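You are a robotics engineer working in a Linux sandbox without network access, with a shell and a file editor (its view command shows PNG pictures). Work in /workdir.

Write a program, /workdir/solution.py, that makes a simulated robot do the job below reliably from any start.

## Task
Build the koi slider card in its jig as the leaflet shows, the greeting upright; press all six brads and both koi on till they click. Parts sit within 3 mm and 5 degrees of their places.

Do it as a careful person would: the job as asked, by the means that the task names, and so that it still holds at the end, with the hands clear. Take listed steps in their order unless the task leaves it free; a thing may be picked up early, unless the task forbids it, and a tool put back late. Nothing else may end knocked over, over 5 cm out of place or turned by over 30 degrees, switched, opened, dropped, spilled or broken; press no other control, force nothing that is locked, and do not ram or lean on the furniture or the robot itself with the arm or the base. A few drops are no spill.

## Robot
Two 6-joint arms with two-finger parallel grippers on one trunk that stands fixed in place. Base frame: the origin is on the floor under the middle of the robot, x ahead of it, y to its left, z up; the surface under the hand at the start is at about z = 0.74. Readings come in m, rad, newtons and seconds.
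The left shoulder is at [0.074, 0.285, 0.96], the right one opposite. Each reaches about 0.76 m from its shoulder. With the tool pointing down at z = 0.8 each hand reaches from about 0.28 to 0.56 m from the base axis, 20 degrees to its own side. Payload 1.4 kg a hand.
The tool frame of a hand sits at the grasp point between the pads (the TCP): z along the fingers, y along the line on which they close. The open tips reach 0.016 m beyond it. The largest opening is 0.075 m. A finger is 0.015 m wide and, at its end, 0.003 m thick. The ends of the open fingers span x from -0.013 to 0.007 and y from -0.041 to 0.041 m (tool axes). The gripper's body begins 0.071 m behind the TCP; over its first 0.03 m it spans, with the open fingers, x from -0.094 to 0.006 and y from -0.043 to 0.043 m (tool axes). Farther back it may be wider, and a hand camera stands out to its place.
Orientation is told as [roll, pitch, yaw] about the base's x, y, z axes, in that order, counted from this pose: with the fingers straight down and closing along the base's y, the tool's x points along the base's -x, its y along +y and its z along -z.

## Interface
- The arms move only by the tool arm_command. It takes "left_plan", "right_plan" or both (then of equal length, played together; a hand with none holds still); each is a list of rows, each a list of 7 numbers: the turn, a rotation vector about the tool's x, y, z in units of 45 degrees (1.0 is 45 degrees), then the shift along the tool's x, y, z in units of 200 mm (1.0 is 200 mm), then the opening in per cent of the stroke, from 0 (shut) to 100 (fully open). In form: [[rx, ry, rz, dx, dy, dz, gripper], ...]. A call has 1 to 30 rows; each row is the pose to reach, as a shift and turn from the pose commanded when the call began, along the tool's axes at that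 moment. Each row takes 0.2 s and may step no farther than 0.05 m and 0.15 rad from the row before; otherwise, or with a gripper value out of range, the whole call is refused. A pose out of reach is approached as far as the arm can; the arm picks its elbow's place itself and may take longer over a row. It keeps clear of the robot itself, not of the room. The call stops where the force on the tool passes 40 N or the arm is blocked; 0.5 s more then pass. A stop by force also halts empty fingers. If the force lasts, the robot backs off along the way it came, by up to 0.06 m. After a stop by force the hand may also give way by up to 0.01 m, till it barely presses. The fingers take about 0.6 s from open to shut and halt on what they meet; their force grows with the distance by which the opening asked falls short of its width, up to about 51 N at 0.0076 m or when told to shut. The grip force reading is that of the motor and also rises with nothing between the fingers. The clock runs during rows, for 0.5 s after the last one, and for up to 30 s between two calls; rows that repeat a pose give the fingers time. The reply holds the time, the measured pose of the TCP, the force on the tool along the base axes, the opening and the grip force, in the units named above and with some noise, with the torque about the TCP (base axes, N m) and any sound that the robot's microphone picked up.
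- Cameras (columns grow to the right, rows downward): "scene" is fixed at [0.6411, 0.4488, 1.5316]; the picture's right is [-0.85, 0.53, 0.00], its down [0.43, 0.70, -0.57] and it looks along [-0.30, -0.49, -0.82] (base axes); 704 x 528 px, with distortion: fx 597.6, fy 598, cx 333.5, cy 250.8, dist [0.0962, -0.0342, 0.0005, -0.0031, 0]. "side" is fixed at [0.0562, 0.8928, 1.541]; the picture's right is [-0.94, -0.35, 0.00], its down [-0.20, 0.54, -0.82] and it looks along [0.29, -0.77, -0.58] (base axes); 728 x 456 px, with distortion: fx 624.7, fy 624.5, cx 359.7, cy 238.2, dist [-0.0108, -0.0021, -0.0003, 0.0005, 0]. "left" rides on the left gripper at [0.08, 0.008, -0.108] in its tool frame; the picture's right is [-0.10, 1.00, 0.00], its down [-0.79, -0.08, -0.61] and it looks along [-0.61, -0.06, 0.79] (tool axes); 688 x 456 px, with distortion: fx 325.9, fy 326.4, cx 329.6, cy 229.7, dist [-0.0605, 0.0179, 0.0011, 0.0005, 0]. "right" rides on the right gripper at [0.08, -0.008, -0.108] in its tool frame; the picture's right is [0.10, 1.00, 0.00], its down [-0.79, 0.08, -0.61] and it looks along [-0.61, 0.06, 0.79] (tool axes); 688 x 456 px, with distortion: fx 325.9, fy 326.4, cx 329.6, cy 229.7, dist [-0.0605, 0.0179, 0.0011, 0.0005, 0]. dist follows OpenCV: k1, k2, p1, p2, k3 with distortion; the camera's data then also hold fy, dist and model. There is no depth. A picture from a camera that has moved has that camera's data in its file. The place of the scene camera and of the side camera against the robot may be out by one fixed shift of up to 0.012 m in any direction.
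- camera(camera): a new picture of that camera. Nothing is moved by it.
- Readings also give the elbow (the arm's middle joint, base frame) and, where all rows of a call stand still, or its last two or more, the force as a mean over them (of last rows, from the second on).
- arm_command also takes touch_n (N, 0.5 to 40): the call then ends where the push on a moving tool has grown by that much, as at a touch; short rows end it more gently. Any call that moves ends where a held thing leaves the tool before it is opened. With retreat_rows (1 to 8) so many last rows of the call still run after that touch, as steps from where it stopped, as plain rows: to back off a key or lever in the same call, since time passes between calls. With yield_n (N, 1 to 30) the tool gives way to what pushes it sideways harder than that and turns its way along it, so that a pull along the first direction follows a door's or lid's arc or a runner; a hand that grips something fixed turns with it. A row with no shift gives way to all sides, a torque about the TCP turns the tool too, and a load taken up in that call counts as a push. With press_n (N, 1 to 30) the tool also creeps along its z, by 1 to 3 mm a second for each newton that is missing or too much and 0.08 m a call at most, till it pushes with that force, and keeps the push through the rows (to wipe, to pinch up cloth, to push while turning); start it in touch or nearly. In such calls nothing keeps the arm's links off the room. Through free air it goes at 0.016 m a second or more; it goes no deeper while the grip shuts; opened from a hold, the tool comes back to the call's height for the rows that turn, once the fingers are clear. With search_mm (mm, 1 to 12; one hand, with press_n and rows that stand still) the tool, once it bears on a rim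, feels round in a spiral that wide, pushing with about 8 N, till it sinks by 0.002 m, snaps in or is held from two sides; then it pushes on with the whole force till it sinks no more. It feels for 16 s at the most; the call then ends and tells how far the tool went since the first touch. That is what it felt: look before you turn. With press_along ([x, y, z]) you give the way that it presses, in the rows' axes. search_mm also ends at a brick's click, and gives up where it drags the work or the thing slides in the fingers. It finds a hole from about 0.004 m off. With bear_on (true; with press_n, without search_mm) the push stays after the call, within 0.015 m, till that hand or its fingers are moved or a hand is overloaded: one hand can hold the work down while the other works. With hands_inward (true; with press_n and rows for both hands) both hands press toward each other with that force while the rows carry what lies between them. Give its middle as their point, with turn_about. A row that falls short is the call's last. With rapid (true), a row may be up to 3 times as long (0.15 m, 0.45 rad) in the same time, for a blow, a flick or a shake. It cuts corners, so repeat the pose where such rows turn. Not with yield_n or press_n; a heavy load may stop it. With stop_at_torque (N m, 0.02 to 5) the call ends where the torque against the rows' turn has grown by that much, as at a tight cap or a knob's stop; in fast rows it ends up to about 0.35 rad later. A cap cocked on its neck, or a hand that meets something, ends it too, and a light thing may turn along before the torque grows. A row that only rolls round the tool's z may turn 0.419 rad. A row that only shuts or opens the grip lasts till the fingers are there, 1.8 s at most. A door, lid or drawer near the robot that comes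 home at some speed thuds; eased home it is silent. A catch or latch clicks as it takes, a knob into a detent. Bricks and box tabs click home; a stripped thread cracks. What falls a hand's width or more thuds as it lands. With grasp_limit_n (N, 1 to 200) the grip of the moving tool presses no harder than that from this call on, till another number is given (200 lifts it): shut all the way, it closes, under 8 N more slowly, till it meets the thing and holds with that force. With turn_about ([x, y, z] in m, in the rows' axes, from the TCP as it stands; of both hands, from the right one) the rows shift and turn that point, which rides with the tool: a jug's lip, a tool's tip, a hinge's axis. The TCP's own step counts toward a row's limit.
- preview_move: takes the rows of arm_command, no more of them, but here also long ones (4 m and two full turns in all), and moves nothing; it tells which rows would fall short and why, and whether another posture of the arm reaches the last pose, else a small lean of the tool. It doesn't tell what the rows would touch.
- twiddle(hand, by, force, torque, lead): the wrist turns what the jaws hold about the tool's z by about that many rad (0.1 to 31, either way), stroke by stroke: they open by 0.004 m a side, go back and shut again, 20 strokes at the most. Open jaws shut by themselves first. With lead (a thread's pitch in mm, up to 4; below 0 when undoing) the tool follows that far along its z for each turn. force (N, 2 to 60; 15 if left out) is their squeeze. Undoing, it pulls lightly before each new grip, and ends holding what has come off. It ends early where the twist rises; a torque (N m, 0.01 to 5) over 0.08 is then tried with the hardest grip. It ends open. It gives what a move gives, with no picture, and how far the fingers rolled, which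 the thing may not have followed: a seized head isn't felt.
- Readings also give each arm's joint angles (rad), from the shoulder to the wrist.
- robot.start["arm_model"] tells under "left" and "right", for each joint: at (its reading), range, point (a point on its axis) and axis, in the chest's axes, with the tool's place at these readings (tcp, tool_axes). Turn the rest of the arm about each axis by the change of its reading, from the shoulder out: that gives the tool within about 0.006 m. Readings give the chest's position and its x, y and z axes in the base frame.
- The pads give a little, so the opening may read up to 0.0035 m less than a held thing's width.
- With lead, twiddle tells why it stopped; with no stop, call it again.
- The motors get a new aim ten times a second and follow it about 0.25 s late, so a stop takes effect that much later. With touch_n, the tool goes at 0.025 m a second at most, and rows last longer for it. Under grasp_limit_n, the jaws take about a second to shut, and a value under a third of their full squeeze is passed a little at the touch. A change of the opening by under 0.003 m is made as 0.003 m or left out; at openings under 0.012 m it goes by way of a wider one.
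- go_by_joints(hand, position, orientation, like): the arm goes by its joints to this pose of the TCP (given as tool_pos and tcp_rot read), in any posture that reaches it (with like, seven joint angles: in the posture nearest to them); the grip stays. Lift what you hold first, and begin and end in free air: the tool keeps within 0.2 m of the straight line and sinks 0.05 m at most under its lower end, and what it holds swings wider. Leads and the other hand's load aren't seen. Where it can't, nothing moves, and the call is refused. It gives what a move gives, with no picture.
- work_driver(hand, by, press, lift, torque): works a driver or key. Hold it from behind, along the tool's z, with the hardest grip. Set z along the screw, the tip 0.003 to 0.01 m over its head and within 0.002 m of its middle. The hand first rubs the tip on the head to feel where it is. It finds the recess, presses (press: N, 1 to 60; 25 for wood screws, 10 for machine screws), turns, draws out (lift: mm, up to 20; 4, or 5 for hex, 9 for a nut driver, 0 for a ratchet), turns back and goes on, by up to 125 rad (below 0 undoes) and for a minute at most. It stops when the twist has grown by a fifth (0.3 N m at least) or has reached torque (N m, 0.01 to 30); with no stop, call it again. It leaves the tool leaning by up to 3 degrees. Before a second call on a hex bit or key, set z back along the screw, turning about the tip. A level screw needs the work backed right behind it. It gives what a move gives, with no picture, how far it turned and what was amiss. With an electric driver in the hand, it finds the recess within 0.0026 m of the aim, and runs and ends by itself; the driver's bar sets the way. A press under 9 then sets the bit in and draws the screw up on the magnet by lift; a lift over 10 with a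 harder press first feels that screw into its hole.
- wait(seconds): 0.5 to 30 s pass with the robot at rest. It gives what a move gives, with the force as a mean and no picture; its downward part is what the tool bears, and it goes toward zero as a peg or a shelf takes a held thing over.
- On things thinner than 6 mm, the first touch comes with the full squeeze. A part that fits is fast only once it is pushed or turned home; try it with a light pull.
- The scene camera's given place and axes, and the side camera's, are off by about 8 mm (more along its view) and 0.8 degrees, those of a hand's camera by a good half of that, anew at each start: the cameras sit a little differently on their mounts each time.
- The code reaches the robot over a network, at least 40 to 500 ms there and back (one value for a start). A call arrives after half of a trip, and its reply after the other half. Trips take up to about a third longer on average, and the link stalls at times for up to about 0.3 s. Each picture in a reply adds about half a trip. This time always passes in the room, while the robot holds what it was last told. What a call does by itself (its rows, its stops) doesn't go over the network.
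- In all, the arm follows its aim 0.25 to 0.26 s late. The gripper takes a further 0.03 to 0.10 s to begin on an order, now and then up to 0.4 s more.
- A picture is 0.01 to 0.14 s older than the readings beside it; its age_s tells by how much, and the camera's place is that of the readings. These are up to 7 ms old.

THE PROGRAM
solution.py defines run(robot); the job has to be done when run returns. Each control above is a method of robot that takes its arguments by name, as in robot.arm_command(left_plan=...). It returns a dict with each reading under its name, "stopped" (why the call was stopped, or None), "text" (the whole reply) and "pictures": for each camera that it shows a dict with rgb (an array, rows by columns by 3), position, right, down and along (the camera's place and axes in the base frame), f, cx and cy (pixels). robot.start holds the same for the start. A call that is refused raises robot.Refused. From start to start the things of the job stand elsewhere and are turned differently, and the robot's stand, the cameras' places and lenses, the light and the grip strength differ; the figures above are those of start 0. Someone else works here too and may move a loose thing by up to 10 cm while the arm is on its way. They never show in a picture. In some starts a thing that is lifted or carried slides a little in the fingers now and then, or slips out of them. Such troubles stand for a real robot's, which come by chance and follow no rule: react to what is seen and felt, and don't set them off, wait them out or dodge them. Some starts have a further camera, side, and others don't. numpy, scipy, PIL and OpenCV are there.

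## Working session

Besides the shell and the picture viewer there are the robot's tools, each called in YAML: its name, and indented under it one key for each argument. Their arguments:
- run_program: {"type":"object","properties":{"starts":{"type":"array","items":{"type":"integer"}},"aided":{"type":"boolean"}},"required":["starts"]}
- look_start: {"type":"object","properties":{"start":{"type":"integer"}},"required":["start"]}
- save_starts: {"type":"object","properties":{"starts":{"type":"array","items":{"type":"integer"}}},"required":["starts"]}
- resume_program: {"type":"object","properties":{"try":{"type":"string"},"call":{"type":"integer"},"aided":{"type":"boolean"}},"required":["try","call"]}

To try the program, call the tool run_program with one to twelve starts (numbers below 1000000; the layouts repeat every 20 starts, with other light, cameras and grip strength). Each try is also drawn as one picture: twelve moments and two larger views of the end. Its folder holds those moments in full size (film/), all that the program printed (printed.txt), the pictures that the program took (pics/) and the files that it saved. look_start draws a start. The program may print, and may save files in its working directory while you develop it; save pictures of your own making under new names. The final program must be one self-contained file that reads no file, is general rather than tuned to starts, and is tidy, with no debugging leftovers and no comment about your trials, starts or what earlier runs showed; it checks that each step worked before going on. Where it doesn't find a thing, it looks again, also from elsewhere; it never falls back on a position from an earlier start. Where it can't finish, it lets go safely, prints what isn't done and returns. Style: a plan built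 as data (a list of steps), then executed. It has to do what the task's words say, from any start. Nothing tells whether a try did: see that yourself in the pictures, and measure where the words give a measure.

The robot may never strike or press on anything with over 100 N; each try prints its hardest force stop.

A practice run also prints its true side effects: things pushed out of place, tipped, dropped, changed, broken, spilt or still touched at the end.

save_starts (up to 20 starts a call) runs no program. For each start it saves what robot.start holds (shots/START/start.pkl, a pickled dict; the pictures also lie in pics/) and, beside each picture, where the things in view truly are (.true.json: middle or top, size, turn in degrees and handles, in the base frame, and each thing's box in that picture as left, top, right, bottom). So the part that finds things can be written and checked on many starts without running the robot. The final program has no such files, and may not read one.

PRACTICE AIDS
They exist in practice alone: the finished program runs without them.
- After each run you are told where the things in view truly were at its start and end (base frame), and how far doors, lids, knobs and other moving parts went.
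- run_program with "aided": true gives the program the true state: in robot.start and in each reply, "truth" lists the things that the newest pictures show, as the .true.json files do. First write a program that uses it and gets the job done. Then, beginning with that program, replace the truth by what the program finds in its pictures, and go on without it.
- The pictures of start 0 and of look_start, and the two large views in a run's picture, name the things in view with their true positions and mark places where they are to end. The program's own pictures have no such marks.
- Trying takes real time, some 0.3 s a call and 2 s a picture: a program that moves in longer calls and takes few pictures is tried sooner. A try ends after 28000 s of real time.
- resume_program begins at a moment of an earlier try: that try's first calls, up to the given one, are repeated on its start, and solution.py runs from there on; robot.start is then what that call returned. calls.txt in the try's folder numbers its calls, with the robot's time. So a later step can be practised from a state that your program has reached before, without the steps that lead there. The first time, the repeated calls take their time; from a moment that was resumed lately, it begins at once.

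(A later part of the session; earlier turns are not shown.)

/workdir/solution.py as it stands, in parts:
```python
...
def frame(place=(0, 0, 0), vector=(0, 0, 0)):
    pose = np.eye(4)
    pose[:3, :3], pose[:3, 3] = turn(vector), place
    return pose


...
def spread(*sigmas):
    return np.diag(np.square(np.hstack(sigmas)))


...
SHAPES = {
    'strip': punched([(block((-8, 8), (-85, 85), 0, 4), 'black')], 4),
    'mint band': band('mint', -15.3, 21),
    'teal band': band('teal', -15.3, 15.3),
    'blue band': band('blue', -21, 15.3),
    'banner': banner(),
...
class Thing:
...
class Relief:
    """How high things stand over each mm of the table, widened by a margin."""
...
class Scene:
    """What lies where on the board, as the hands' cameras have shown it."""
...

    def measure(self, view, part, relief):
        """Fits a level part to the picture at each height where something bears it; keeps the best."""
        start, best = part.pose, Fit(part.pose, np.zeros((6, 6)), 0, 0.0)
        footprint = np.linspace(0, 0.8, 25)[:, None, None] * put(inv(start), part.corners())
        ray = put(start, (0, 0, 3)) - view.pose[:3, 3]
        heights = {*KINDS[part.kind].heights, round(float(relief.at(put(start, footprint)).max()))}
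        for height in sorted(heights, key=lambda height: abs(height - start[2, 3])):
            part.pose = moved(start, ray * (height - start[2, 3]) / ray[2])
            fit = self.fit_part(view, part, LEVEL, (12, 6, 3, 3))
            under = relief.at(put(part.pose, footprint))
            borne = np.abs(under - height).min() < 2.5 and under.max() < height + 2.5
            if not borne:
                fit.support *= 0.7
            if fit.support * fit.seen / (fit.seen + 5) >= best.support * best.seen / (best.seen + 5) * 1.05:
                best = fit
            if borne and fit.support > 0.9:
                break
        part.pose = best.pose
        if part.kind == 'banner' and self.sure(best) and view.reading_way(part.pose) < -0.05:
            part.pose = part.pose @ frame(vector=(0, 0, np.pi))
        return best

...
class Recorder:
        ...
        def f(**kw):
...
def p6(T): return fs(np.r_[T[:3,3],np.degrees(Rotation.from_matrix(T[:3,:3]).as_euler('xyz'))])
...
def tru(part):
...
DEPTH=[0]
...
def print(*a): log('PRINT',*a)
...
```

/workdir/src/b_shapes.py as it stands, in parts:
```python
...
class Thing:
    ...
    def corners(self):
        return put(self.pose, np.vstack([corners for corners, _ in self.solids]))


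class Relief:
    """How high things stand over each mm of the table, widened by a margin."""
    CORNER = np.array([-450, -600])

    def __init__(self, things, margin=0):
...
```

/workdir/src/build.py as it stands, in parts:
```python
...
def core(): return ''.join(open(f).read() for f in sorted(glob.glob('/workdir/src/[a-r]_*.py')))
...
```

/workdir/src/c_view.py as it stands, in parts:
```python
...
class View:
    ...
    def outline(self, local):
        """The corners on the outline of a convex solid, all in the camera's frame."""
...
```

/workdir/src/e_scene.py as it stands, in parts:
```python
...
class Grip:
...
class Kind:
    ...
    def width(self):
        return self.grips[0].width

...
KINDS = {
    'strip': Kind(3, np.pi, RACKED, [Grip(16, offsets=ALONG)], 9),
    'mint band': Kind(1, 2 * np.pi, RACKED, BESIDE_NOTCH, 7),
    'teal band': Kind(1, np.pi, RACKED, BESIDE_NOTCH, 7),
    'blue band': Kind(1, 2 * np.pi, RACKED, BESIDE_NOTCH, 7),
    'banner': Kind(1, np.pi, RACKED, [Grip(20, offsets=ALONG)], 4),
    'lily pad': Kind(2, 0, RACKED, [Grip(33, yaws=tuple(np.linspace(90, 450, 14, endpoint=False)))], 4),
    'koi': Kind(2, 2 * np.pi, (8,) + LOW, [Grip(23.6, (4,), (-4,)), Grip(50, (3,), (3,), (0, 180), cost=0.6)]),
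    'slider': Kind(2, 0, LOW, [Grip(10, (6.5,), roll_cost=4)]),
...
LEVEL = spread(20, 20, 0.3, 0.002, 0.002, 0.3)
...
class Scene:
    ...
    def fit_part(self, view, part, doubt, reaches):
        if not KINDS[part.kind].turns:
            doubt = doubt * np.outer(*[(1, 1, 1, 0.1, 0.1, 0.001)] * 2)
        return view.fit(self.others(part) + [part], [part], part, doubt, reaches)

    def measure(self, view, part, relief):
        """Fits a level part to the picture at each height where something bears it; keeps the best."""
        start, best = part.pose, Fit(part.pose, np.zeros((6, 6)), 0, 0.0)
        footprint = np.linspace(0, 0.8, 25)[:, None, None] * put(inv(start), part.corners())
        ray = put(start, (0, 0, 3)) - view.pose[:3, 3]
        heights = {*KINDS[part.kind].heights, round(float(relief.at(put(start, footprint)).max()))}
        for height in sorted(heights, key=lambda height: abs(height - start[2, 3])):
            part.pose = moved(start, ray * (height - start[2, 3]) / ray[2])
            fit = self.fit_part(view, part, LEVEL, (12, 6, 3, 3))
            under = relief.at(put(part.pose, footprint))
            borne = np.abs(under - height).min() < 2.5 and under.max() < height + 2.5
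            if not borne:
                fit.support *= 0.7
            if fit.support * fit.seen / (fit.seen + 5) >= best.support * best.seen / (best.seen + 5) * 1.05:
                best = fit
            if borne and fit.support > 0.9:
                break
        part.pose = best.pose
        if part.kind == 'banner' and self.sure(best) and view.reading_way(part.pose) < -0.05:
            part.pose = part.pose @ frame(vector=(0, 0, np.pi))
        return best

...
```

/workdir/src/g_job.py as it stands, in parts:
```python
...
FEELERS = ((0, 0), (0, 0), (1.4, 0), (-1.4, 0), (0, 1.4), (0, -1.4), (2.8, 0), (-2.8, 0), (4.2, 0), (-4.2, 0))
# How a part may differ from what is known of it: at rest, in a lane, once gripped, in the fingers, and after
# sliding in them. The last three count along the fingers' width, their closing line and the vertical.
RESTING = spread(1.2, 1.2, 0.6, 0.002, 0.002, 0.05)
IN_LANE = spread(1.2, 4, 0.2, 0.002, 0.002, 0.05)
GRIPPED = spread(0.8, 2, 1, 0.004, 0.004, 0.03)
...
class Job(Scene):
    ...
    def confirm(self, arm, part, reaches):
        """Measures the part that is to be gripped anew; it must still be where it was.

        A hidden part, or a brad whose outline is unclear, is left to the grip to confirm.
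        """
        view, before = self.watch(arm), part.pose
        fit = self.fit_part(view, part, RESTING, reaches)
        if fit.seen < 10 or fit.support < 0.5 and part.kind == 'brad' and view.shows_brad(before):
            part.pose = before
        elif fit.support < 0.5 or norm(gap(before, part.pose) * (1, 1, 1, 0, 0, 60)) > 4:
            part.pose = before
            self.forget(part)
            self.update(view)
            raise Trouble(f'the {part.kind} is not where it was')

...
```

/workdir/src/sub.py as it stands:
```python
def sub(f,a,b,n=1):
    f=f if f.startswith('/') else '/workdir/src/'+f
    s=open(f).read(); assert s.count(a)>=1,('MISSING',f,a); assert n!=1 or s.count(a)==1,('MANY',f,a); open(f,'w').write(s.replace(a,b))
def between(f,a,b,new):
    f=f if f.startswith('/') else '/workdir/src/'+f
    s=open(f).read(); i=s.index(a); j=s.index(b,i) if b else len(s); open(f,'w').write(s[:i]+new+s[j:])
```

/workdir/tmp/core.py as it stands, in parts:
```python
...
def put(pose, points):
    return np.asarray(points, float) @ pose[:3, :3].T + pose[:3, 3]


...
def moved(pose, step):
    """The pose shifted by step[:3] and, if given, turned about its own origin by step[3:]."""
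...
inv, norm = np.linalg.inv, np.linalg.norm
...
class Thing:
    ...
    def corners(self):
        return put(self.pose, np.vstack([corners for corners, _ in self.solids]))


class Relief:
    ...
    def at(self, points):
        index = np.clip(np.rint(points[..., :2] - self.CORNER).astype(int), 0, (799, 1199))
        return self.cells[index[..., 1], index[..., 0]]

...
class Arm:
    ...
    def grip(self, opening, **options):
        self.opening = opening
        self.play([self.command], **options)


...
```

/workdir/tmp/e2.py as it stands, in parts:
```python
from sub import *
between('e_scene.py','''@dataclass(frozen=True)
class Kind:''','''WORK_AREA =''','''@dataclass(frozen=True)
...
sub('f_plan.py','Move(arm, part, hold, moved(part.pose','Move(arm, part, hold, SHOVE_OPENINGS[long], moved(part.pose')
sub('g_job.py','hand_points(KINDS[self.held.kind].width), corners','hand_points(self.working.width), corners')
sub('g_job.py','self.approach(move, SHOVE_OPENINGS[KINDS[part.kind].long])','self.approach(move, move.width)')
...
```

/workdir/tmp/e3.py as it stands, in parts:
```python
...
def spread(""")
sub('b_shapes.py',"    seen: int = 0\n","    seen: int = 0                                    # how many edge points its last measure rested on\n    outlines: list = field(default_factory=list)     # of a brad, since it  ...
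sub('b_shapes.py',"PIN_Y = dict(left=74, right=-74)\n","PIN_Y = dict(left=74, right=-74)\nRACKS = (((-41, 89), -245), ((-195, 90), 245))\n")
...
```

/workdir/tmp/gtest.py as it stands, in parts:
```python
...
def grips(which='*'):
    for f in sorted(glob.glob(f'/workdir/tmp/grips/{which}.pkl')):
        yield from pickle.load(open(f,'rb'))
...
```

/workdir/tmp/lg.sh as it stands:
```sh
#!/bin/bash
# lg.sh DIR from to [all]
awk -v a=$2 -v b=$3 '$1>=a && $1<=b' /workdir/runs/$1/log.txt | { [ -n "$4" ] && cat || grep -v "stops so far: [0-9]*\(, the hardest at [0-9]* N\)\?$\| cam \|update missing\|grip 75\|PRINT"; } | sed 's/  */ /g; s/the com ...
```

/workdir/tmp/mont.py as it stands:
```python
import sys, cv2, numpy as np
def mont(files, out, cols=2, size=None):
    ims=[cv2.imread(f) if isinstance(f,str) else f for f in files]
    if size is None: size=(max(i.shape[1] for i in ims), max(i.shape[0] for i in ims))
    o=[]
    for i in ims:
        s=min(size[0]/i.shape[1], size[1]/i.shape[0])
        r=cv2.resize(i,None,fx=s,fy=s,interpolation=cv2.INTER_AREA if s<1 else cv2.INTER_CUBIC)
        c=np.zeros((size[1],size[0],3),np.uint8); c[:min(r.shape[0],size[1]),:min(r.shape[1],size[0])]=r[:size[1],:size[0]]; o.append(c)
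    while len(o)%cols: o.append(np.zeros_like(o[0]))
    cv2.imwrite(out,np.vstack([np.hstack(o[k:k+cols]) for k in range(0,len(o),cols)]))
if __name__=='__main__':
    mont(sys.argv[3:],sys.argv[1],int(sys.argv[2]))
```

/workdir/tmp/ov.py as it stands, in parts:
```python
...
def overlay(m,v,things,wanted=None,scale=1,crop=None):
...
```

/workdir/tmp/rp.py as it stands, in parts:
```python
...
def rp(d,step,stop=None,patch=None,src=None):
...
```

```bash
cd /workdir/src; cat sub.py build.py resume.py; cat ../tmp/vw.py; cat c_view.py
```

```text
def sub(f,a,b,n=1):
    f=f if f.startswith('/') else '/workdir/src/'+f
    s=open(f).read(); assert s.count(a)>=1,('MISSING',f,a); assert n!=1 or s.count(a)==1,('MANY',f,a); open(f,'w').write(s.replace(a,b))
def between(f,a,b,new):
    f=f if f.startswith('/') else '/workdir/src/'+f
    s=open(f).read(); i=s.index(a); j=s.index(b,i) if b else len(s); open(f,'w').write(s[:i]+new+s[j:])
import sys,glob
def core(): return ''.join(open(f).read() for f in sorted(glob.glob('/workdir/src/[a-r]_*.py')))
if __name__=='__main__':
    s=core(); open('/workdir/tmp/core.py','w').write(s)
    for f in sys.argv[1:]: s+='\n\n'+open(f).read()
    open('/workdir/solution.py','w').write(s)
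import sys,pickle,zlib,base64,os
d,k=sys.argv[1],int(sys.argv[2]); last=int(sys.argv[3]) if len(sys.argv)>3 else 99; first=int(sys.argv[4]) if len(sys.argv)>4 else k
n,b=pickle.load(open(f'/workdir/runs/{d}/states.pkl','rb'))[k]
total=len([l for l in open(f'/workdir/runs/{d}/calls.txt') if l.split() and l.split()[0].rstrip(':.').isdigit()]); own=len(pickle.load(open(f'/workdir/runs/{d}/rec.pkl','rb'))[1]) if os.path.exists(f'/workdir/runs/{d}/rec.pkl') else total
open('/workdir/tmp/x_blob.py','w').write(f"FIRST,LAST={first},{last}\nBLOB={base64.b64encode(zlib.compress(b))!r}\n")
os.system('cd /workdir/src; python3 build.py ../tmp/dev.py ../tmp/x_job.py ../tmp/x_blob.py '+' '.join(sys.argv[5:])); print('resume at call',n+total-own,total,own)
"""vw.py DIR step calls [crop radius px] : overlays of looks as they stand at the next call"""
from rp import *
import numpy as np
from ov import overlay
from mont import mont
d,step,calls=sys.argv[1],int(sys.argv[2]),eval(sys.argv[3]); R=int(sys.argv[4]) if len(sys.argv)>4 else 0; out={}
def patch(m):
    op=m.Arm.picture; state={}
    def pic(self):
        v=op(self); state.update(v=v,n=m.REC.n,a=self); return v
    m.Arm.picture=pic; og=m.Recorder.__getattr__
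    def ga(s,name):
        if state.get('n') in calls and state['n'] not in out:
            im=overlay(m,state['v'],m.S.things,None,max(1,200//R) if R else 1,(m.put(state['a'].tool,(0,0,14)),R) if R else None); cv2.putText(im,str(state['n']),(5,20),0,0.7,(0,255,255),2); out[state['n']]=im
        return og(s,name)
    m.Recorder.__getattr__=ga
m=rp(d,step,max(calls)+1,patch,src=None if os.environ.get('NEW') else f'/workdir/runs/{d}/solution.py'); mont([out[c] for c in calls if c in out],'m1.png',3 if R else 2)
if os.environ.get('LOG'): print('\n'.join(l for l in m.LOG if int(l.split()[0]) in calls))

# ---------------------------------------------------------------- pictures

def colour_gap(a, b):
    """How far apart two colours are, squared; brightness counts for less than hue."""
    d = np.log(a + 12) - np.log(b + 12)
    mean = d.mean(-1)
    return ((d - mean[..., None]) ** 2).sum(-1) / 0.16 ** 2 + (mean / 0.5) ** 2


def warmth(colours):
    """Gold mirrors its surroundings and lies in its own shadow: only this ratio sets it off."""
    return np.log((colours[..., 0] + 4) / (colours[..., 2] + 4))


def stencil(solids, names, yaw, grain, half):
    """A turned shape from above: each cell holds the number of its colour among the names."""
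    cells = np.zeros((2 * half + 1,) * 2, np.uint8)
    for corners, colour in sorted(solids, key=lambda solid: solid[0][:, 2].max()):
        if colour in names:
            flat = (put(frame(vector=(0, 0, yaw)), corners)[:, :2] / grain + half) * 16
            cv2.fillConvexPoly(cells, cv2.convexHull(flat.astype(np.int32)), names.index(colour) + 1, shift=4)
    return cells


@dataclass
class Fit:
    pose: np.ndarray
    information: np.ndarray
    seen: int
    support: float


class View:
    """A picture, freed of distortion, with its camera's pose in the board's frame."""
    MARGIN, NEAR = 20, 15
    INDEPENDENT = 50             # neighbouring edge points err alike: no more than so many count

    def __init__(self, picture):
        self.focal = np.array([picture['f'], picture.get('fy', picture['f'])])
        self.centre = np.array([picture['cx'], picture['cy']]) + self.MARGIN
        lens = np.diag([*self.focal, 1.0])
        ideal = lens.copy()
        lens[:2, 2], ideal[:2, 2] = self.centre - self.MARGIN, self.centre
        rows, columns = picture['rgb'].shape[:2]
        u, v = cv2.initUndistortRectifyMap(
            lens, np.array(picture.get('dist', [0] * 5), float), None, ideal,
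            (columns + 2 * self.MARGIN, rows + 2 * self.MARGIN), cv2.CV_32FC1)
        smooth = cv2.GaussianBlur(picture['rgb'].astype(np.float32), (0, 0), 0.7)
        self.image = cv2.remap(smooth, u, v, cv2.INTER_CUBIC, borderMode=cv2.BORDER_REPLICATE).clip(0)
        self.hidden = (u < 1) | (v < 1) | (u > columns - 2) | (v > rows - 2)
        self.pose = frame(np.array(picture['position']) * 1000, Rotation.from_matrix(
            np.array([picture['right'], picture['down'], picture['along']]).T).as_rotvec())

    def pixels(self, local):
        return local[..., :2] / np.maximum(local[..., 2:], 1) * self.focal + self.centre

    def project(self, points):
        return self.pixels(put(inv(self.pose), points))

    def sample(self, layer, pixels, mode=cv2.INTER_NEAREST):
        pixels = pixels.astype(np.float32)
        return cv2.remap(layer, pixels[..., 0], pixels[..., 1], mode, borderMode=cv2.BORDER_REPLICATE)

    def outline(self, local):
        """The corners on the outline of a convex solid, all in the camera's frame."""
        front = local[:, 2] > self.NEAR
        if not front.any():
            return local[:0]
        if not front.all():
            a, b = local[front][:, None], local[~front][None]
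            cut = a + (b - a) * (a[..., 2:] - self.NEAR) / (a[..., 2:] - b[..., 2:])
            local = np.vstack([local[front], cut.reshape(-1, 3)])
        return local[cv2.convexHull(self.pixels(local).astype(np.float32), returnPoints=False)[:, 0]]

    def draw(self, things):
        """The number of the solid that each pixel should show, and these solids, lowest first."""
        solids = [(put(thing.pose, corners), colour, thing)
                  for thing in things for corners, colour in thing.solids]
        solids.sort(key=lambda solid: solid[0][:, 2].max())
        numbers, drawn, to_camera = np.zeros(self.hidden.shape, np.uint8), [], inv(self.pose)
        for corners, colour, thing in solids:
            outline = self.outline(put(to_camera, corners))
            if len(outline) > 2:
                drawn.append((outline, colour, thing))
                cv2.fillConvexPoly(numbers, (self.pixels(outline) * 16).astype(np.int32), len(drawn), shift=4)
        colours = np.array([COLOURS['any']] + [COLOURS[solid[1]] for solid in drawn], np.float32)
        return numbers, drawn, colours

    def hide(self, thing):
        self.hidden |= cv2.dilate(self.draw([thing])[0], np.ones((5, 5))) > 0

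    def balance(self, things):
        """Scales the colours so that the board has its known colour."""
        numbers, _, colours = self.draw(things)
        wood = (colours == COLOURS['wood']).all(1)[numbers] & ~self.hidden
        if wood.sum() > 3000:
            self.image *= np.float32(COLOURS['wood']) / np.median(self.image[wood], 0)

    def edges(self, things, wanted):
        """Points on the visible outlines of the wanted things, their normals and the colours within and without."""
        numbers, drawn, colours = self.draw(things)
        points, normals, own = [np.zeros((0, 3))], [np.zeros((0, 2))], []
        for number, (a, _, thing) in enumerate(drawn, 1):
            if thing in wanted:
                b = np.roll(a, -1, 0)
                length = norm(b - a, axis=1)
                counts = length / np.clip(length / 8, 1 if len(wanted) == 1 else 2, 5)
                ends = np.cumsum(counts)
                at = np.arange(0.5, ends[-1])
                k = np.searchsorted(ends, at)
                points.append(b[k] - (b - a)[k] * ((ends[k] - at) / counts[k])[:, None])
                along = (self.pixels(b) - self.pixels(a))[k]
                normals.append(along[:, ::-1] * (1, -1) / norm(along, axis=1)[:, None])
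                own += [number] * len(k)
        points, normals, own = np.vstack(points), np.vstack(normals), np.array(own, int)
        if not len(own):
            return points, normals, points, points
        probes = self.pixels(points)[:, None] + normals[:, None] * np.array([-3, -1.5, 2, 3.5])[:, None]
        there = self.sample(numbers, probes)
        inner, outer = colours[own], colours[there[:, 2]]
        plain = there[:, 2] == there[:, 3]
        keep = ((there[:, 0] == own) & (there[:, 1] == own) & (there[:, 2:].max(1) < own)
                & (plain | (len(wanted) == 1)) & (colour_gap(inner, outer) > 1.5) & (norm(points, axis=1) < 520)
                & ~self.sample(self.hidden.view(np.uint8), probes).any(1))
        outer[~plain] = COLOURS['any']
        return put(self.pose, points[keep]), normals[keep], inner[keep], outer[keep]

    def seek(self, pixels, normals, inner, outer, reach):
        """How far along its normal each edge lies in the picture; nan where there is none."""
        along = np.arange(-reach - 3, reach + 3.01, 0.5)
        profile = self.sample(self.image, pixels[:, None] + normals[:, None] * along[:, None],
                              cv2.INTER_CUBIC).clip(0)
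        unit = inner / norm(inner, axis=1)[:, None]
        hue = outer - unit * (outer * unit).sum(1)[:, None]
        by_hue = (norm(hue, axis=1) > 25) & (np.minimum(inner.sum(1), outer.sum(1)) > 200)
        shadowed = profile[:, abs(along - 1) < 3].sum(2).min(1) < 0.55 * np.minimum(inner.sum(1), outer.sum(1))
        hue -= 0.2 * unit * (norm(hue, axis=1) * shadowed)[:, None]
        way = np.where(by_hue[:, None], hue, outer - inner)
        change, along = (profile[:, 2:] - profile[:, :-2])[:, 4:-4], along[5:-5]
        known = [(side != COLOURS['any']).any(1)[:, None] for side in (inner, outer)]
        slope = np.where(known[0] & known[1], np.einsum('ijk,ik->ij', change, way / (norm(way, axis=1)[:, None] + 1e-6)),
                         norm(change, axis=2))
        unlike = (colour_gap(profile[:, :-10], inner[:, None]) * known[0]
                  + colour_gap(profile[:, 10:], outer[:, None]) * known[1])
        gold = (inner == COLOURS['gold']).all(1)
        warm = warmth(profile[gold]).clip(None, 1.45)
        slope[gold] = 60 * (warm[:, :-2] - warm[:, 2:])[:, 4:-4]
        unlike[gold] = 40 * ((1.1 - warm[:, :-10]).clip(0) ** 2 + (warm[:, 10:] - 0.9).clip(0) ** 2)
        score = slope * np.exp(-0.15 * unlike - 0.5 * (along / reach) ** 2)
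        peak = (slope[:, 1:-1] >= slope[:, :-2]) & (slope[:, 1:-1] > slope[:, 2:])
        k, i = (score[:, 1:-1] * peak).argmax(1) + 1, np.arange(len(pixels))
        before, at, after = slope[i, k - 1], slope[i, k], slope[i, k + 1]
        offset = along[k] + 0.25 * (before - after) / np.minimum(before - 2 * at + after, -1e-6)
        return np.where(peak[i, k - 1] & (score[i, k] > 2), offset, np.nan)

    def fit(self, things, wanted, mover, doubt, reaches, prior=None):
        """Moves the mover (a thing or this view) till the wanted things' edges match the picture."""
        prior = mover.pose if prior is None else prior
        weight, sign = inv(doubt), -1 if mover is self else 1
        fit = Fit(mover.pose, np.zeros((6, 6)), 0, 0.0)
        for reach in reaches:
            points, normals, inner, outer = self.edges(things, wanted)
            if len(points) < 6:
                return Fit(mover.pose, np.zeros((6, 6)), len(points), 0.0)
            pixels = self.project(points)
            offset = self.seek(pixels, normals, inner, outer, reach)
            found = ~np.isnan(offset)
            normals, goal = normals[found], (pixels + normals * offset[:, None])[found]
            own = put(inv(mover.pose), points[found])
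            for scale in np.geomspace(reach / 2, max(reach / 6, 0.5), 5):
                where = points[found] if mover is self else put(mover.pose, own)
                local = put(inv(self.pose), where)
                error = ((self.pixels(local) - goal) * normals).sum(1)
                flat = normals * self.focal / local[:, 2:]
                slope = np.c_[flat, -(flat * local[:, :2]).sum(1) / local[:, 2]] @ self.pose[:3, :3].T
                slope = sign * np.c_[slope, np.cross(where - mover.pose[:3, 3], slope)]
                trust = 1 / (1 + (error / scale) ** 2) / (2 * scale) ** 2 / (1 + len(error) / self.INDEPENDENT)
                # Blur may swell or shrink an outline as a whole; that tells nothing of the pose.
                weighted = (slope - trust @ slope / (trust.sum() + 3)).T * trust
                information = weighted @ slope
                step = np.linalg.solve(information + weight, weight @ gap(mover.pose, prior) - weighted @ error)
                mover.pose = moved(mover.pose, step)
            matched = np.abs(error) < 1.2 * np.maximum(1, 120 / local[:, 2])
            fit = Fit(mover.pose, information, len(points), matched.sum() / len(points))
        return fit

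    def shows_brad(self, pose):
        core = put(pose, lathe([(4, 3), (4, 8)]))
        return (warmth(self.sample(self.image, self.project(core)[None])) > 1).mean() > 0.3

    def brads(self, known):
        """Yields each patch of gold that is the size of a brad and none of the known things: its place and outline."""
        gold = cv2.morphologyEx(np.uint8(warmth(self.image) > 1), cv2.MORPH_OPEN, np.ones((3, 3)))
        numbers, drawn, _ = self.draw(known)
        explained = np.array([False] + [thing.kind in ('brad', 'koi') for _, _, thing in drawn])[numbers]
        rim = cv2.morphologyEx(np.uint8(numbers > 0), cv2.MORPH_GRADIENT, np.ones((7, 7)))
        _, _, sizes, middles = cv2.connectedComponentsWithStats(gold)
        for middle in middles[1:][sizes[1:, 4] > 40]:
            ray = self.pose[:3, :3] @ (*(middle - self.centre) / self.focal, 1)
            depth = -self.pose[2, 3] / ray[2]
            if 50 < depth < 400 and not explained[int(middle[1]), int(middle[0])]:
                outline = self.tangents(middle, depth / self.focal[0], rim)
                if outline:
                    yield self.pose[:3, 3] + depth * ray, outline

    def tangents(self, middle, grain, rim):
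        """Planes that touch the patch of gold round this pixel: their normals, offsets and weights; or None.

        Those on the board's rim count for little, as it may cut the patch off.
        """
        grid = np.arange(-14, 14.1, 0.2)
        pixels = middle + np.stack(np.meshgrid(grid, grid), -1) / grain
        colours = self.sample(self.image, pixels, cv2.INTER_CUBIC).clip(0)
        gold = warmth(colours) > 1
        labels = cv2.connectedComponents(np.uint8(gold))[1]
        blob = gold & (labels == np.bincount(labels[45:-45, 45:-45].ravel(), gold[45:-45, 45:-45].ravel()).argmax())
        unclear = self.sample(self.hidden.view(np.uint8), pixels) > 0
        unclear[[0, -1]] = unclear[:, [0, -1]] = True
        if not 80 < blob.sum() * 0.2 ** 2 < 380 or unclear[cv2.dilate(np.uint8(blob), np.ones((7, 7))) > 0].any():
            return None
        red, green, _ = np.median(colours[blob], 0)
        if red > 1.65 * green:
            return None
        ways = ring(1)
        touches = pixels[blob][(pixels[blob] @ ways.T).argmax(0)]
        normals = np.c_[ways, -((touches - self.centre) / self.focal * ways).sum(1)] @ self.pose[:3, :3].T
        normals /= norm(normals, axis=1)[:, None]
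        own = 0.7 * grain + 3.0 * self.sample(rim, touches[None])[0]
        doubt = np.diag(own ** 2) + 0.5 ** 2 * normals @ normals.T + grain ** 2
        return normals, normals @ self.pose[:3, 3], inv(np.linalg.cholesky(doubt))

    def reading_way(self, pose):
        """Above 0 if the gaps between the banner's words lie as this pose has it, below 0 if the other way round."""
        ys = np.arange(-60, 60.1, 0.5)
        pixels = self.project(put(pose, np.stack(np.broadcast_arrays(np.linspace(-3, 3, 13), ys[:, None], 3), -1)))
        if self.sample(self.hidden.view(np.uint8), pixels).any():
            return 0.0
        light = np.log(self.sample(self.image, pixels, cv2.INTER_LINEAR).mean((1, 2)) + 1)
        spaces = np.convolve(light, np.ones(7) / 7, 'same') - np.convolve(light, np.ones(25) / 25, 'same')
        places = np.multiply.outer((1, -1), WORD_GAPS)[:, None] + np.arange(-4, 4.1, 0.5)[:, None]
        forward, backward = np.interp(places, ys, spaces).mean(2).max(1)
        return forward - backward

    def plan_view(self, area, height, grain):
        """A grid on a level plane: its x and y, its pixels, their colours and which are in sight."""
        xs, ys = (np.arange(low, high, grain) for low, high in area)
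        pixels = self.project(np.stack(np.broadcast_arrays(xs, ys[:, None], height), -1))
        return (xs, ys, pixels, self.sample(self.image, pixels, cv2.INTER_LINEAR),
                self.sample(self.hidden.view(np.uint8), pixels) == 0)

    def find_card(self, area, yaws):
        """How well and where the bare card matches best, whatever the light."""
        def hues(colours):
            logs = np.log(np.float32(colours) + 12)
            return logs - 0.7 * logs.mean(-1, keepdims=True)
        xs, ys, _, seen, visible = self.plan_view(area, CARD_TOP, 3)
        seen[~visible] = np.median(seen[visible], 0) if visible.any() else 0
        names, half, hits = ['white', 'mint', 'teal', 'blue', 'amber'], 42, []
        palette = hues([COLOURS[name] for name in ['wood'] + names])
        for yaw in yaws:
            score = cv2.matchTemplate(hues(seen), palette[stencil(card(), names, yaw, 3, half)], cv2.TM_CCOEFF_NORMED)
            _, best, _, (i, j) = cv2.minMaxLoc(score * visible[half:-half, half:-half])
            hits.append((best, frame((xs[i + half], ys[j + half], 0), (0, 0, yaw))))
        return max(hits, key=lambda hit: hit[0])

    def spot(self, solids, known, height, area, yaws, grain):
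        """Poses at which a level shape explains the picture better than the known things, best first."""
        corners = np.vstack([corners for corners, _ in solids])
        xs, ys, pixels, seen, visible = self.plan_view(area, height + corners[:, 2].mean(), grain)
        numbers, _, colours = self.draw(known)
        expected = colours[self.sample(numbers, pixels)]
        unexplained = np.minimum(colour_gap(seen, expected), 8)
        names = list(dict.fromkeys(colour for _, colour in solids if colour not in ('any', 'shade', 'peach')))
        evidence = []
        for colour in np.float32([COLOURS[name] for name in names]):
            gain = unexplained - np.minimum(colour_gap(seen, colour), 8)
            evidence.append(np.clip(gain / np.clip(colour_gap(expected, colour), 1.5, 5), -1, 1) * visible)
        half, scores = int((norm(corners[:, :2], axis=1).max() + 8) / grain), []
        for yaw in yaws:
            shape = stencil(solids, names, yaw, grain, half)
            inner, outer = (cv2.dilate(shape, np.ones((2 * int(mm / grain) + 1,) * 2)) > 0 for mm in (3, 7))
            around = np.float32(outer & ~inner)
            score = -cv2.filter2D(evidence[0].clip(0), -1, around / around.sum())
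            for number, layer in enumerate(evidence, 1):
                score += cv2.filter2D(layer, -1, np.float32(shape == number) / np.count_nonzero(shape))
            scores.append(score)
        best, which = np.max(scores, 0), np.argmax(scores, 0)
        peaks = np.argwhere((best == cv2.dilate(best, np.ones((int(14 / grain),) * 2))) & (best > 0.25))
        return [frame((xs[i], ys[j], height), (0, 0, yaws[which[j, i]]))
                for j, i in sorted(peaks, key=lambda peak: -best[tuple(peak)])[:10]]
```

```bash
cd /workdir/src; cp -r /workdir/src /workdir/tmp/src_bak4; cat > /tmp/e1.py <<'EOF'
from sub import *
sub('e_scene.py',"[Grip(23.6, (4,), (-4,)), Grip(50, (3,), (3,), (0, 180), cost=0.6)]","[Grip(50, (3,), (3,), (0, 180)), Grip(23.6, (5,), (-2.5,), cost=1)]")
sub('e_scene.py',"        return self.grips[0].width","        return min(grip.width for grip in self.grips)")
between('e_scene.py',"        footprint = np.linspace(0, 0.8, 25)","            if not borne:",'''        underside = np.linspace((0, 0, 1), (0.8, 0.8, 1), 25)[:, None] * put(inv(start), part.corners())

        def air():
            points = put(part.pose, underside)
            return (points[..., 2] - relief.at(points)).min()
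        ray = put(start, (0, 0, 3)) - view.pose[:3, 3]
        heights = {*KINDS[part.kind].heights, round(start[2, 3] - air())}
        for height in sorted(heights, key=lambda height: abs(height - start[2, 3])):
            part.pose = moved(start, ray * (height - start[2, 3]) / ray[2])
            fit = self.fit_part(view, part, LEVEL, (12, 6, 3, 3))
            borne = abs(air()) < 2.5
''')
EOF
PYTHONPATH=. python3 /tmp/e1.py; python3 build.py ../tmp/dev.py ../tmp/x_job.py; cd ../tmp; cat rp.py; ./lg.sh 046_start250 1013 1072 a | grep -v " cam \|>>" | head -50
```

```text
"""rp(dir, step, stop): replay from the saved state of a step with the run's own or the present solution."""
import glob,pickle,cv2,sys,types,io,os
from replay import Replay,End
def rp(d,step,stop=None,patch=None,src=None):
    d='/workdir/runs/'+d
    m=types.ModuleType('sol'); sys.modules['sol']=m; exec(compile(open(src or '/workdir/solution.py').read(),'solution.py','exec'),m.__dict__)
    if patch: patch(m)
    R=Replay(d,stop); m.REC=m.Recorder(R)
    try:
        if step<0: m.S=m.Job(m.REC); m.S.find_board(); m.S.survey(); step=0
        else:
            n,b=pickle.load(open(d+'/states.pkl','rb'))[step]
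            R.files=R.files[sum(len(r.get('pictures',{})) for _,_,r in R.calls[:n]):]; R.i=m.REC.n=n
            m.S,m.OFF=m._U(io.BytesIO(b)).load()
        for st in m.PLAN[step:]:
            if not m.S.do(st): break
    except End: pass
    return m
def show(m,name='m1.png',view=None,wanted=None,zoom=None,scale=2):
    from ov import overlay
    return overlay(None,view,m.S.things,wanted or m.S.things,scale,zoom)
1013 located True slider [-23.1 0.6 3 0 0 0] T [-0.9 -0.6 0] y179 t0
1013 === koi right at [-90 -291.3 8 0 0 0.6] SEAT cost 1.24 grip [-89.9 -303.5 29.5 0 -40 90.6] seat [-23.1 0.6 10.5 0 0 0] release [-23.1 -11.7 32 0 
1017 fit koi seen 120 sup 0.96 [-90.2 -291 8.2 0 0 0.5] mv [-0.2 0.3 0.1 -0.1 0 -1.1] T [0.2 0.1 -0.2] y-90 t0
1019 lower left 0.1 calls 2 miss [1.5 -0.3 -0.1 1.6 -3.7 -0.5] lag 1.7 Fz 0.3
1020 fit koi seen 120 sup 0.97 [-90.2 -291 8.1 0 0 0.5] mv [0 0 0 -0.2 0 -1] T [0.2 0.1 -0.1] y-90 t0
1024 lower left 0.1 calls 4 miss [0.1 0 -0.1 -2.1 0.7 1.1] lag 1.5 Fz -0.1
1025 grip 0 width 0.0 force 0.1
1025 PRINT press koi on the near slider: the grip on the koi failed
1026 grip 6.0 width 6.1 force 0.1
1028 grip 75 width 74.5 force 0.1
1035 located True slider [-23.7 0 3 0 0 0] T [-0.3 0 0] y179 t0
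1035 === koi right at [-90.2 -291 8.1 0 0 0.5] SEAT cost 1.50 grip [-90.1 -303.2 29.6 0 -40 90.5] seat [-23.7 0 10.5 0 0 0] release [-23.7 -12.2 32 0 
1037 fit koi seen 120 sup 0.27 [-90.6 -291.9 7.6 0 0 0.8] mv [-0.4 -1 -0.5 0 0 5.5] T [-3.3 21 -6.6] y-81 t10
1037 update missing ['koi']
1037 PRINT press koi on the near slider: the koi is not where it was
1038 grip 75 width 74.5 force 0.1
1039 grip 75 width 74.5 force 0.0
1041 update missing []
1043 update missing []
1045 update missing []
1051 located True slider [-23.8 0.3 3 0 0 0] T [-0.2 -0.3 0] y179 t0
1051 === koi right at [-93.6 -270.1 8 0 0 8.8] SEAT cost 1.14 grip [-91.7 -282.2 29.4 0 -40 98.8] seat [-23.8 0.3 10.5 0 0 0] release [-23.8 -11.9 32 
1053 fit koi seen 120 sup 0.11 [-93.4 -270.5 7.8 0 0 7.6] mv [0.1 -0.4 -0.2 0 0 -21.1] T [-0.2 -0.4 -6.8] y-81 t10
1053 update missing ['koi']
1053 PRINT press koi on the near slider: the koi is not where it was
1054 grip 75 width 74.5 force 0.1
1055 grip 75 width 74.5 force 0.0
1057 update missing []
1059 update missing []
1061 update missing []
1067 located True slider [-23.7 0.1 3 0 0 0] T [-0.3 -0.1 0] y179 t0
1067 === koi left at [-94.2 -270 8 0 0 9.2] SEAT cost 1.23 grip [-94.9 -265.8 29.4 0 -40 -80.8] seat [-23.7 0.1 10.5 0 0 0] release [-23.7 4.3 32 0 -4
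1071 fit koi seen 120 sup 0.21 [-93.5 -269 7.5 0 0 11.2] mv [0.7 1 -0.4 0 0 34.6] T [0.1 -1.9 -6.5] y-81 t10
1071 update missing ['koi']
1071 PRINT press koi on the near slider: the koi is not where it was
1072 grip 75 width 74.9 force 0.0
```

```bash
cd /workdir/tmp; cat > t50.py <<'EOF'
from rp import *
import numpy as np, core, inspect, textwrap, copy
from ov import overlay
from mont import mont
ims=[]
def patch(m):
    up=m.Scene.update
    ns=m.__dict__; exec(textwrap.dedent(inspect.getsource(core.Scene.measure)).replace('def measure','def measure2'),ns)
    def update(s,view):
        if m.REC.n in (1037,1041,1043,1045,1053,1057,1059,1061,1071,1108):
            keep=s.loose; s.loose=[t for t in s.loose if t.kind!='koi']
            for tl in (0.002,0.05,0.15):
                L=m.LEVEL; m.LEVEL=m.spread(20,20,0.3 if tl<0.01 else 1,tl,tl,0.3)
                p=m.Thing('koi',m.SHAPES['koi'],m.frame((-93.6,-270,8),(0,0,0.15)))
                m.DEPTH[0]+=1; f=m.measure2(s,view,p,m.Relief(s.things)); m.DEPTH[0]-=1
                print(m.REC.n,tl,f.seen,'%.2f'%f.support,m.p6(p.pose),m.tru(p)); m.LEVEL=L
            if len(ims)<6: ims.append(overlay(m,view,s.things+[p],None,3,((-93,-275,5),50)))
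            s.loose=keep
        up(s,view)
    m.Scene.update=update
m=rp('046_start250',18,1110,patch,'/workdir/runs/046_start250/solution.py'); mont(ims,'m1.png',3)
EOF
OMP_NUM_THREADS=1 python3 t50.py
```

```text
1037 0.002 119 0.36 [-97.2 -277.6 8 0 0 21.4] TRUE-est [4.3 6.8 -7] y-81 t10
1037 0.05 81 0.43 [-97 -262.8 -0.1 -1.4 -0.1 18.1] TRUE-est [4 -8.1 1.1] y-81 t10
1037 0.15 0 0.00 [-97.8 -240.8 -9.1 -4.3 0.2 10.1] 
1041 0.002 120 0.80 [-95.1 -271.7 2 0 0 15.5] TRUE-est [1.8 0.9 -1] y-81 t10
1041 0.05 81 0.89 [-95 -272.2 2 -0.1 -0.1 14.7] TRUE-est [1.8 1.4 -1] y-81 t10
1041 0.15 81 0.54 [-97.6 -273.1 7.9 0.9 -0.2 14.7] TRUE-est [4.3 2.3 -6.9] y-81 t10
1043 0.002 119 0.92 [-93.8 -270.3 2 0 0 9.2] TRUE-est [0.2 -0.6 -1] y-81 t10
1043 0.05 102 0.88 [-93.8 -270.3 1.9 -0.3 0 9.2] TRUE-est [0.3 -0.6 -0.9] y-81 t10
1043 0.15 81 0.88 [-93.9 -270.5 0 -0.2 0.2 9.5] TRUE-est [0.4 -0.4 1] y-81 t10
1045 0.002 120 0.86 [-94.3 -270.1 0 0 0 9.8] TRUE-est [0.8 -0.8 1] y-81 t10
1045 0.05 54 0.60 [-94.5 -268.9 -9 0.1 -0.1 9.5] TRUE-est [1 -2 9.9] y-81 t10
1045 0.15 57 0.52 [-94.3 -269.1 -9 0.1 -1 9.8] TRUE-est [0.9 -1.8 9.9] y-81 t10
1053 0.002 120 0.40 [-94.1 -275.6 8 0 0 12.1] TRUE-est [0.7 4.7 -7] y-81 t10
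1053 0.05 0 0.00 [-100.5 -243.8 -9.1 0 0.2 10.9] TRUE-est [7.1 -27.1 10.1] y-81 t10
1053 0.15 0 0.00 [-100.8 -243.8 -9.1 -1.4 1.9 10.8] TRUE-est [7.2 -27.2 10.2] y-81 t10
1057 0.002 120 0.83 [-94.6 -270.9 2 0 0 14.8] TRUE-est [1.4 0.1 -1] y-81 t10
1057 0.05 81 0.81 [-94.5 -271.4 1.9 -0.3 -0.4 15.3] TRUE-est [1.4 0.6 -0.9] y-81 t10
1057 0.15 0 0.00 [-90 -267.9 -9 -0.9 -0.9 15.2] TRUE-est [-3.2 -3 10] y-81 t10
1059 0.002 120 0.93 [-94.1 -270.6 0 0 0 9.3] TRUE-est [0.6 -0.3 1] y-81 t10
1059 0.05 81 0.85 [-94.1 -270.7 -0.1 -0.4 0 9.5] TRUE-est [0.6 -0.2 1.1] y-81 t10
1059 0.15 65 0.61 [-94.5 -270.4 -9 -1 -0.2 9.7] TRUE-est [1 -0.6 10] y-81 t10
1061 0.002 120 0.93 [-94.1 -270.7 2 0 0 9.9] TRUE-est [0.6 -0.2 -1] y-81 t10
1061 0.05 81 0.94 [-94 -270.8 2 -0.1 0 10] TRUE-est [0.6 -0.1 -1] y-81 t10
1061 0.15 81 0.88 [-94 -270.9 2 -0.8 0.1 9.8] TRUE-est [0.5 0 -1] y-81 t10
1071 0.002 120 0.48 [-95.5 -259.9 8 0 0 8.3] TRUE-est [1.9 -10.9 -7] y-81 t10
1071 0.05 1 0.00 [-90.3 -301.2 -9 0 0 8.6] 
1071 0.15 1 0.00 [-90.3 -301.2 -9 0 0 8.6] 
1108 0.002 120 0.70 [-94.6 -269.5 0 0 0 8.6] TRUE-est [1.1 -1.4 1] y-81 t10
1108 0.05 53 0.58 [-95.8 -266.5 -8.9 -0.2 -0.1 9.7] TRUE-est [2.3 -4.4 9.9] y-81 t10
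1108 0.15 0 0.00 [-95.9 -265.4 -9 -2.4 0 8.2] TRUE-est [2.4 -5.7 10.1] y-81 t10
```

```bash
cd /workdir/src; cat > /tmp/e1.py <<'EOF'
from sub import *
sub('c_view.py','''        solids = [(put(thing.pose, corners), colour, thing)
                  for thing in things for corners, colour in thing.solids]
        solids.sort(key=lambda solid: solid[0][:, 2].max())
''','''        solids = [(corners, colour, thing) for thing in things for corners, colour in thing.solids]
        solids.sort(key=lambda solid: solid[2].layer(solid[0]))
''')
sub('c_view.py',"self.outline(put(to_camera, corners))","self.outline(put(to_camera @ thing.pose, corners))")
sub('b_shapes.py','''        return put(self.pose, np.vstack([corners for corners, _ in self.solids]))
''','''        return put(self.pose, np.vstack([corners for corners, _ in self.solids]))

    def layer(self, corners):
        """The height by which one of its solids is drawn over others; a slight tilt does not reorder them."""
        up = (0, 0, 1) if self.pose[2, 2] > 0.9 else self.pose[2, :3]
        return self.pose[2, 3] + (corners @ up).max()
''')
EOF
PYTHONPATH=. python3 /tmp/e1.py; python3 build.py ../tmp/dev.py ../tmp/x_job.py; cd ../tmp
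sed -i "s/^    up=m.Scene.update/    up=m.Scene.update; exec(textwrap.dedent(inspect.getsource(core.View.draw)),m.__dict__); m.View.draw=m.draw; m.Thing.layer=core.Thing.layer/; s/(-93.6,-270,8)/(-93.6,-270,1)/" t50.py; OMP_NUM_THREADS=1 python3 t50.py
```

```text
1037 0.002 119 0.44 [-94.3 -269.3 2 0 0 9.9] TRUE-est [0.8 -1.5 -1] y-81 t10
1037 0.05 120 0.50 [-94.7 -266.7 -0.1 -3.1 -0.9 15.5] TRUE-est [1.6 -4.3 1.3] y-81 t10
1037 0.15 109 0.95 [-93.7 -269.1 0 -10.2 -1.6 10.3] TRUE-est [0.5 -2.4 1.6] y-81 t10
1041 0.002 119 0.81 [-94.2 -271.5 0 0 0 15.8] TRUE-est [1 0.7 1] y-81 t10
1041 0.05 119 0.82 [-94.1 -271.5 0 -0.4 -0.3 15.6] TRUE-est [0.9 0.7 1] y-81 t10
1041 0.15 120 0.89 [-93.8 -271.7 0 -2.3 -2.1 14.9] TRUE-est [0.8 0.8 1.1] y-81 t10
1043 0.002 119 0.92 [-93.9 -270.3 0 0 0 9.3] TRUE-est [0.3 -0.6 1] y-81 t10
1043 0.05 119 0.92 [-93.9 -270.3 0 -0.3 0 9.3] TRUE-est [0.3 -0.6 1] y-81 t10
1043 0.15 120 0.92 [-93.8 -270.5 0 -2 0.1 9.3] TRUE-est [0.3 -0.5 1] y-81 t10
1045 0.002 120 0.84 [-94.3 -270.1 0 0 0 9.9] TRUE-est [0.8 -0.7 1] y-81 t10
1045 0.05 120 0.85 [-94.3 -270.2 -0.1 -1 -0.2 9.8] TRUE-est [0.8 -0.7 1.2] y-81 t10
1045 0.15 120 0.88 [-94 -271 0 -6.2 -0.9 9.7] TRUE-est [0.7 -0.3 1.4] y-81 t10
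1053 0.002 120 0.39 [-95 -266.5 0 0 0 9.9] TRUE-est [1.5 -4.3 1] y-81 t10
1053 0.05 120 0.52 [-94.5 -268.8 -0.2 -4.5 -0.8 9.9] TRUE-est [1.1 -2.4 1.4] y-81 t10
1053 0.15 120 0.95 [-94.3 -270 0 -10.1 -0.9 10.1] TRUE-est [1 -1.6 1.5] y-81 t10
1057 0.002 119 0.86 [-93.8 -270.4 0 0 0 14.9] TRUE-est [0.5 -0.4 1] y-81 t10
1057 0.05 120 0.87 [-93.7 -270.4 -0.1 -0.6 -0.5 14.6] TRUE-est [0.4 -0.5 1.1] y-81 t10
1057 0.15 120 0.88 [-93 -271.1 0 -5.5 -3.1 11.9] TRUE-est [0 -0.2 1.3] y-81 t10
1059 0.002 120 0.91 [-94.1 -270.6 0 0 0 9.3] TRUE-est [0.6 -0.3 1] y-81 t10
1059 0.05 120 0.91 [-94.1 -270.6 -0.1 -0.4 0 9.3] TRUE-est [0.6 -0.3 1.1] y-81 t10
1059 0.15 120 0.92 [-94 -271.1 -0.1 -3.3 -0.2 9.4] TRUE-est [0.6 0 1.2] y-81 t10
1061 0.002 119 0.92 [-93.8 -270.7 0 0 0 10] TRUE-est [0.3 -0.2 1] y-81 t10
1061 0.05 120 0.94 [-93.7 -270.7 0.1 -0.4 -0.1 9.9] TRUE-est [0.2 -0.2 0.9] y-81 t10
1061 0.15 120 0.93 [-93.6 -271 0.1 -2.5 -0.5 9.8] TRUE-est [0.2 -0.1 1] y-81 t10
1071 0.002 120 0.56 [-94.5 -271.3 2 0 0 9] TRUE-est [0.9 0.4 -1] y-81 t10
1071 0.05 120 0.65 [-94.6 -270.4 2.3 -4.3 -0.3 9.8] TRUE-est [1.1 -0.8 -1.1] y-81 t10
1071 0.15 120 0.91 [-94.5 -270.7 2.2 -10.2 0.4 9.5] TRUE-est [1.1 -0.9 -0.6] y-81 t10
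diverged at 1081 arm_command camera
```

```bash
cd /workdir/src; cat > /tmp/e1.py <<'EOF'
from sub import *
sub('g_job.py','''        fit = self.fit_part(view, part, RESTING, reaches)
        if fit.seen < 10 or''','''        fit = self.fit_part(view, part, RESTING, reaches)
        if fit.seen >= 25 and fit.support < 0.6 and KINDS[part.kind].turns:
            part.pose = before
            tipped = self.fit_part(view, part, TIPPED, (12, 6, 3, 3))
            fit = tipped if tipped.support > max(0.75, fit.support + 0.3) else fit
            part.pose = fit.pose
        if fit.seen < 10 or''')
sub('g_job.py','''# How a part may differ from what is known of it: at rest, in a lane, once gripped, in the fingers, and after
# sliding in them. The last three count along the fingers' width, their closing line and the vertical.
RESTING = spread(1.2, 1.2, 0.6, 0.002, 0.002, 0.05)
''','''# How a part may differ from what is known of it: at rest, resting on an edge, in a lane, once gripped, in the fingers,
# and after sliding in them. The last three count along the fingers' width, their closing line and the vertical.
RESTING = spread(1.2, 1.2, 0.6, 0.002, 0.002, 0.05)
TIPPED = spread(2, 2, 1, 0.12, 0.12, 0.05)
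''')
EOF
PYTHONPATH=. python3 /tmp/e1.py; python3 build.py ../tmp/dev.py ../tmp/x_job.py; cd ../tmp; cat plantest.py | head -40; grep -n "snap\|PRINT\|=== \| press " ../runs/046_start245/log.txt | sed -n '/brad/,$p' | cut -d: -f2- | sed 's/  */ /g' | cut -c1-150 | head -14
```

```text
import sys,pickle,json,glob,time,os
from core import *
import core
OFFS={0:(0,0),1:(0,150),2:(-100,0),3:(100,0),4:(50,50),5:(0,50),6:(100,150),7:(0,50),8:(50,50),9:(50,200),10:(50,150),11:(50,0),12:(0,100),13:(0,200),14:(-50,0),15:(-50,0),16:(50,100),17:(0,200),18:(-50,0),19:(0,150)}
def truth(k):
    T={}
    for f in glob.glob(f'../shots/{k}/pics/*.true.json'):
        for t in json.load(open(f))['things']: T[(t['name'],tuple(t['centre']))]=t
    return list(T.values())
def make(k):
    class R: pass
    r=R(); r.start=pickle.load(open(f'../shots/{k}/start.pkl','rb')); S=Job(r)
    c=np.array([487+OFFS[k][0],-55+OFFS[k][1],749.])
    for a in S.arms: a.stand=frame(-c)
    def add(n,x,y,z): S.loose.append(Thing(n,SHAPES[n],frame((x,y,z))))
    if os.path.exists(f'found_{k}.pkl'):
        S.loose=[Thing(n,SHAPES[n],p) for n,p in pickle.load(open(f'found_{k}.pkl','rb'))]; return S
    for x in (-24,24,72): add('strip',x,-245,10)
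    for n,x in (('banner',-160),('teal band',-90),('mint band',-15),('blue band',60)): add(n,x,245,10)
    for y in (-190,-290): add('koi',-90,y,8); add('lily pad',-160,y,10)
    for t in truth(k):
        for n in ('slider','brad'):
            if n in t['name']: p=np.array(t['centre'])*1000-c; add(n,p[0],p[1],0 if p[2]>2 else -9)
    return S
def ang(T):
    R=(T@DOWN)[:3,:3]; return 'l%.0f r%.0f'%(np.degrees(np.arctan2(-T[2,0],-T[2,2])),np.degrees(np.arcsin(T[2,1])))
def desc(m):
    a,b=m.part.pose@m.hold,m.seat@m.hold; q,_=m.arm.postures([a,b],0)
    return '%s%s%s c%.1f y%.0f %s%s e%.0f/%.0f'%(m.part.kind[:4],m.arm.side[0].upper(),'' if m.action=='seat' and tilt(m.seat)<0.01 else m.action+'>(%.0f,%.0f t%.0f)'%(*m.seat[:2,3],np.degrees(tilt(m.seat))),m.cost,m.hold[1,3],ang(a),'' if ang(a)==ang(b) else '/'+ang(b),*(100*q[:,2]))
if __name__=='__main__':
  for k in eval(sys.argv[1]):
    S=make(k); out=[]; t=time.time()
    for st in PLAN[:19]:
      for _ in range(7):
        parts=[p for p in S.loose if p.kind==st.kind]
        if not parts: break
        m=next_move(S,parts,frame(st.seat))
        if m is None: out.append(st.kind+' NONE '+str(parts[0].pose[:3,3].round())); p=parts[0]
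        else: out.append(desc(m)); p=m.part; S.working=m.arm
        if m is None or m.action=='seat': S.loose.remove(p); p.pose=frame(st.seat); S.built.append(p); break
444 === brad left at [-136.1 85.9 0 0 0 0] SEAT cost 0.26 grip [-132.4 86.9 19.7 0 20 15] seat [44 74 13 0 0 -150] release [41.3 71.3 32.7 0 20 -135] 
476 >> heard: snap
476 press 16 F [-1.3, -0.5, 1.4] tool [40.3 70.9 31.3 -0.4 20.1 -134.9] w 12.5
480 === brad right at [-191.1 -74.8 0 0 0 0] SEAT cost 0.26 grip [-189.9 -73.6 19.2 0 10 45] seat [44 -74 13 0 0 90] release [42.8 -72.8 32.2 0 10 135
514 >> heard: snap
514 press 16 F [3.1, 2.2, -0.1] tool [41 -70.4 30.8 0.2 9.6 135.5] w 12.5
518 === brad left at [34.4 124.8 0 0 0 0] SEAT cost 0.22 grip [34.4 124.8 18.1 0 0 -120] seat [0 74 10 0 0 180] release [0 74 28.1 0 0 60] 2.1s
553 press 16 F [-0.9, 0.3, 1.8] tool [0.1 73.9 26.5 0 0.2 59.4] w 12.7
554 press 21 F [-3.6, 1.6, 0.3] tool [0.1 74.6 27.1 0.1 0.2 59.3] w 12.7
555 press 26 F [-1.6, 0.9, 1.9] tool [-0.3 74 26.4 0.3 0.2 59.4] w 12.7
556 press 30 F [3.3, -1.1, 1.9] tool [-0.5 73.5 26.6 0.3 0.3 59.3] w 12.7
557 PRINT press brad on the middle left pin: the brad does not click
576 === brad left at [-105 140 0 0 0 90] SEAT cost 0.08 grip [-105 140 18.1 0 0 -30] seat [0 74 10 0 0 0] release [0 74 28.1 0 0 -120] 0.8s
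583 === brad left at [-105.2 139.8 0 0 0 0] SEAT cost 0.08 grip [-105.2 139.8 18.1 0 0 -30] seat [0 74 10 0 0 -90] release [0 74 28.1 0 0 -120] 0.6s
```

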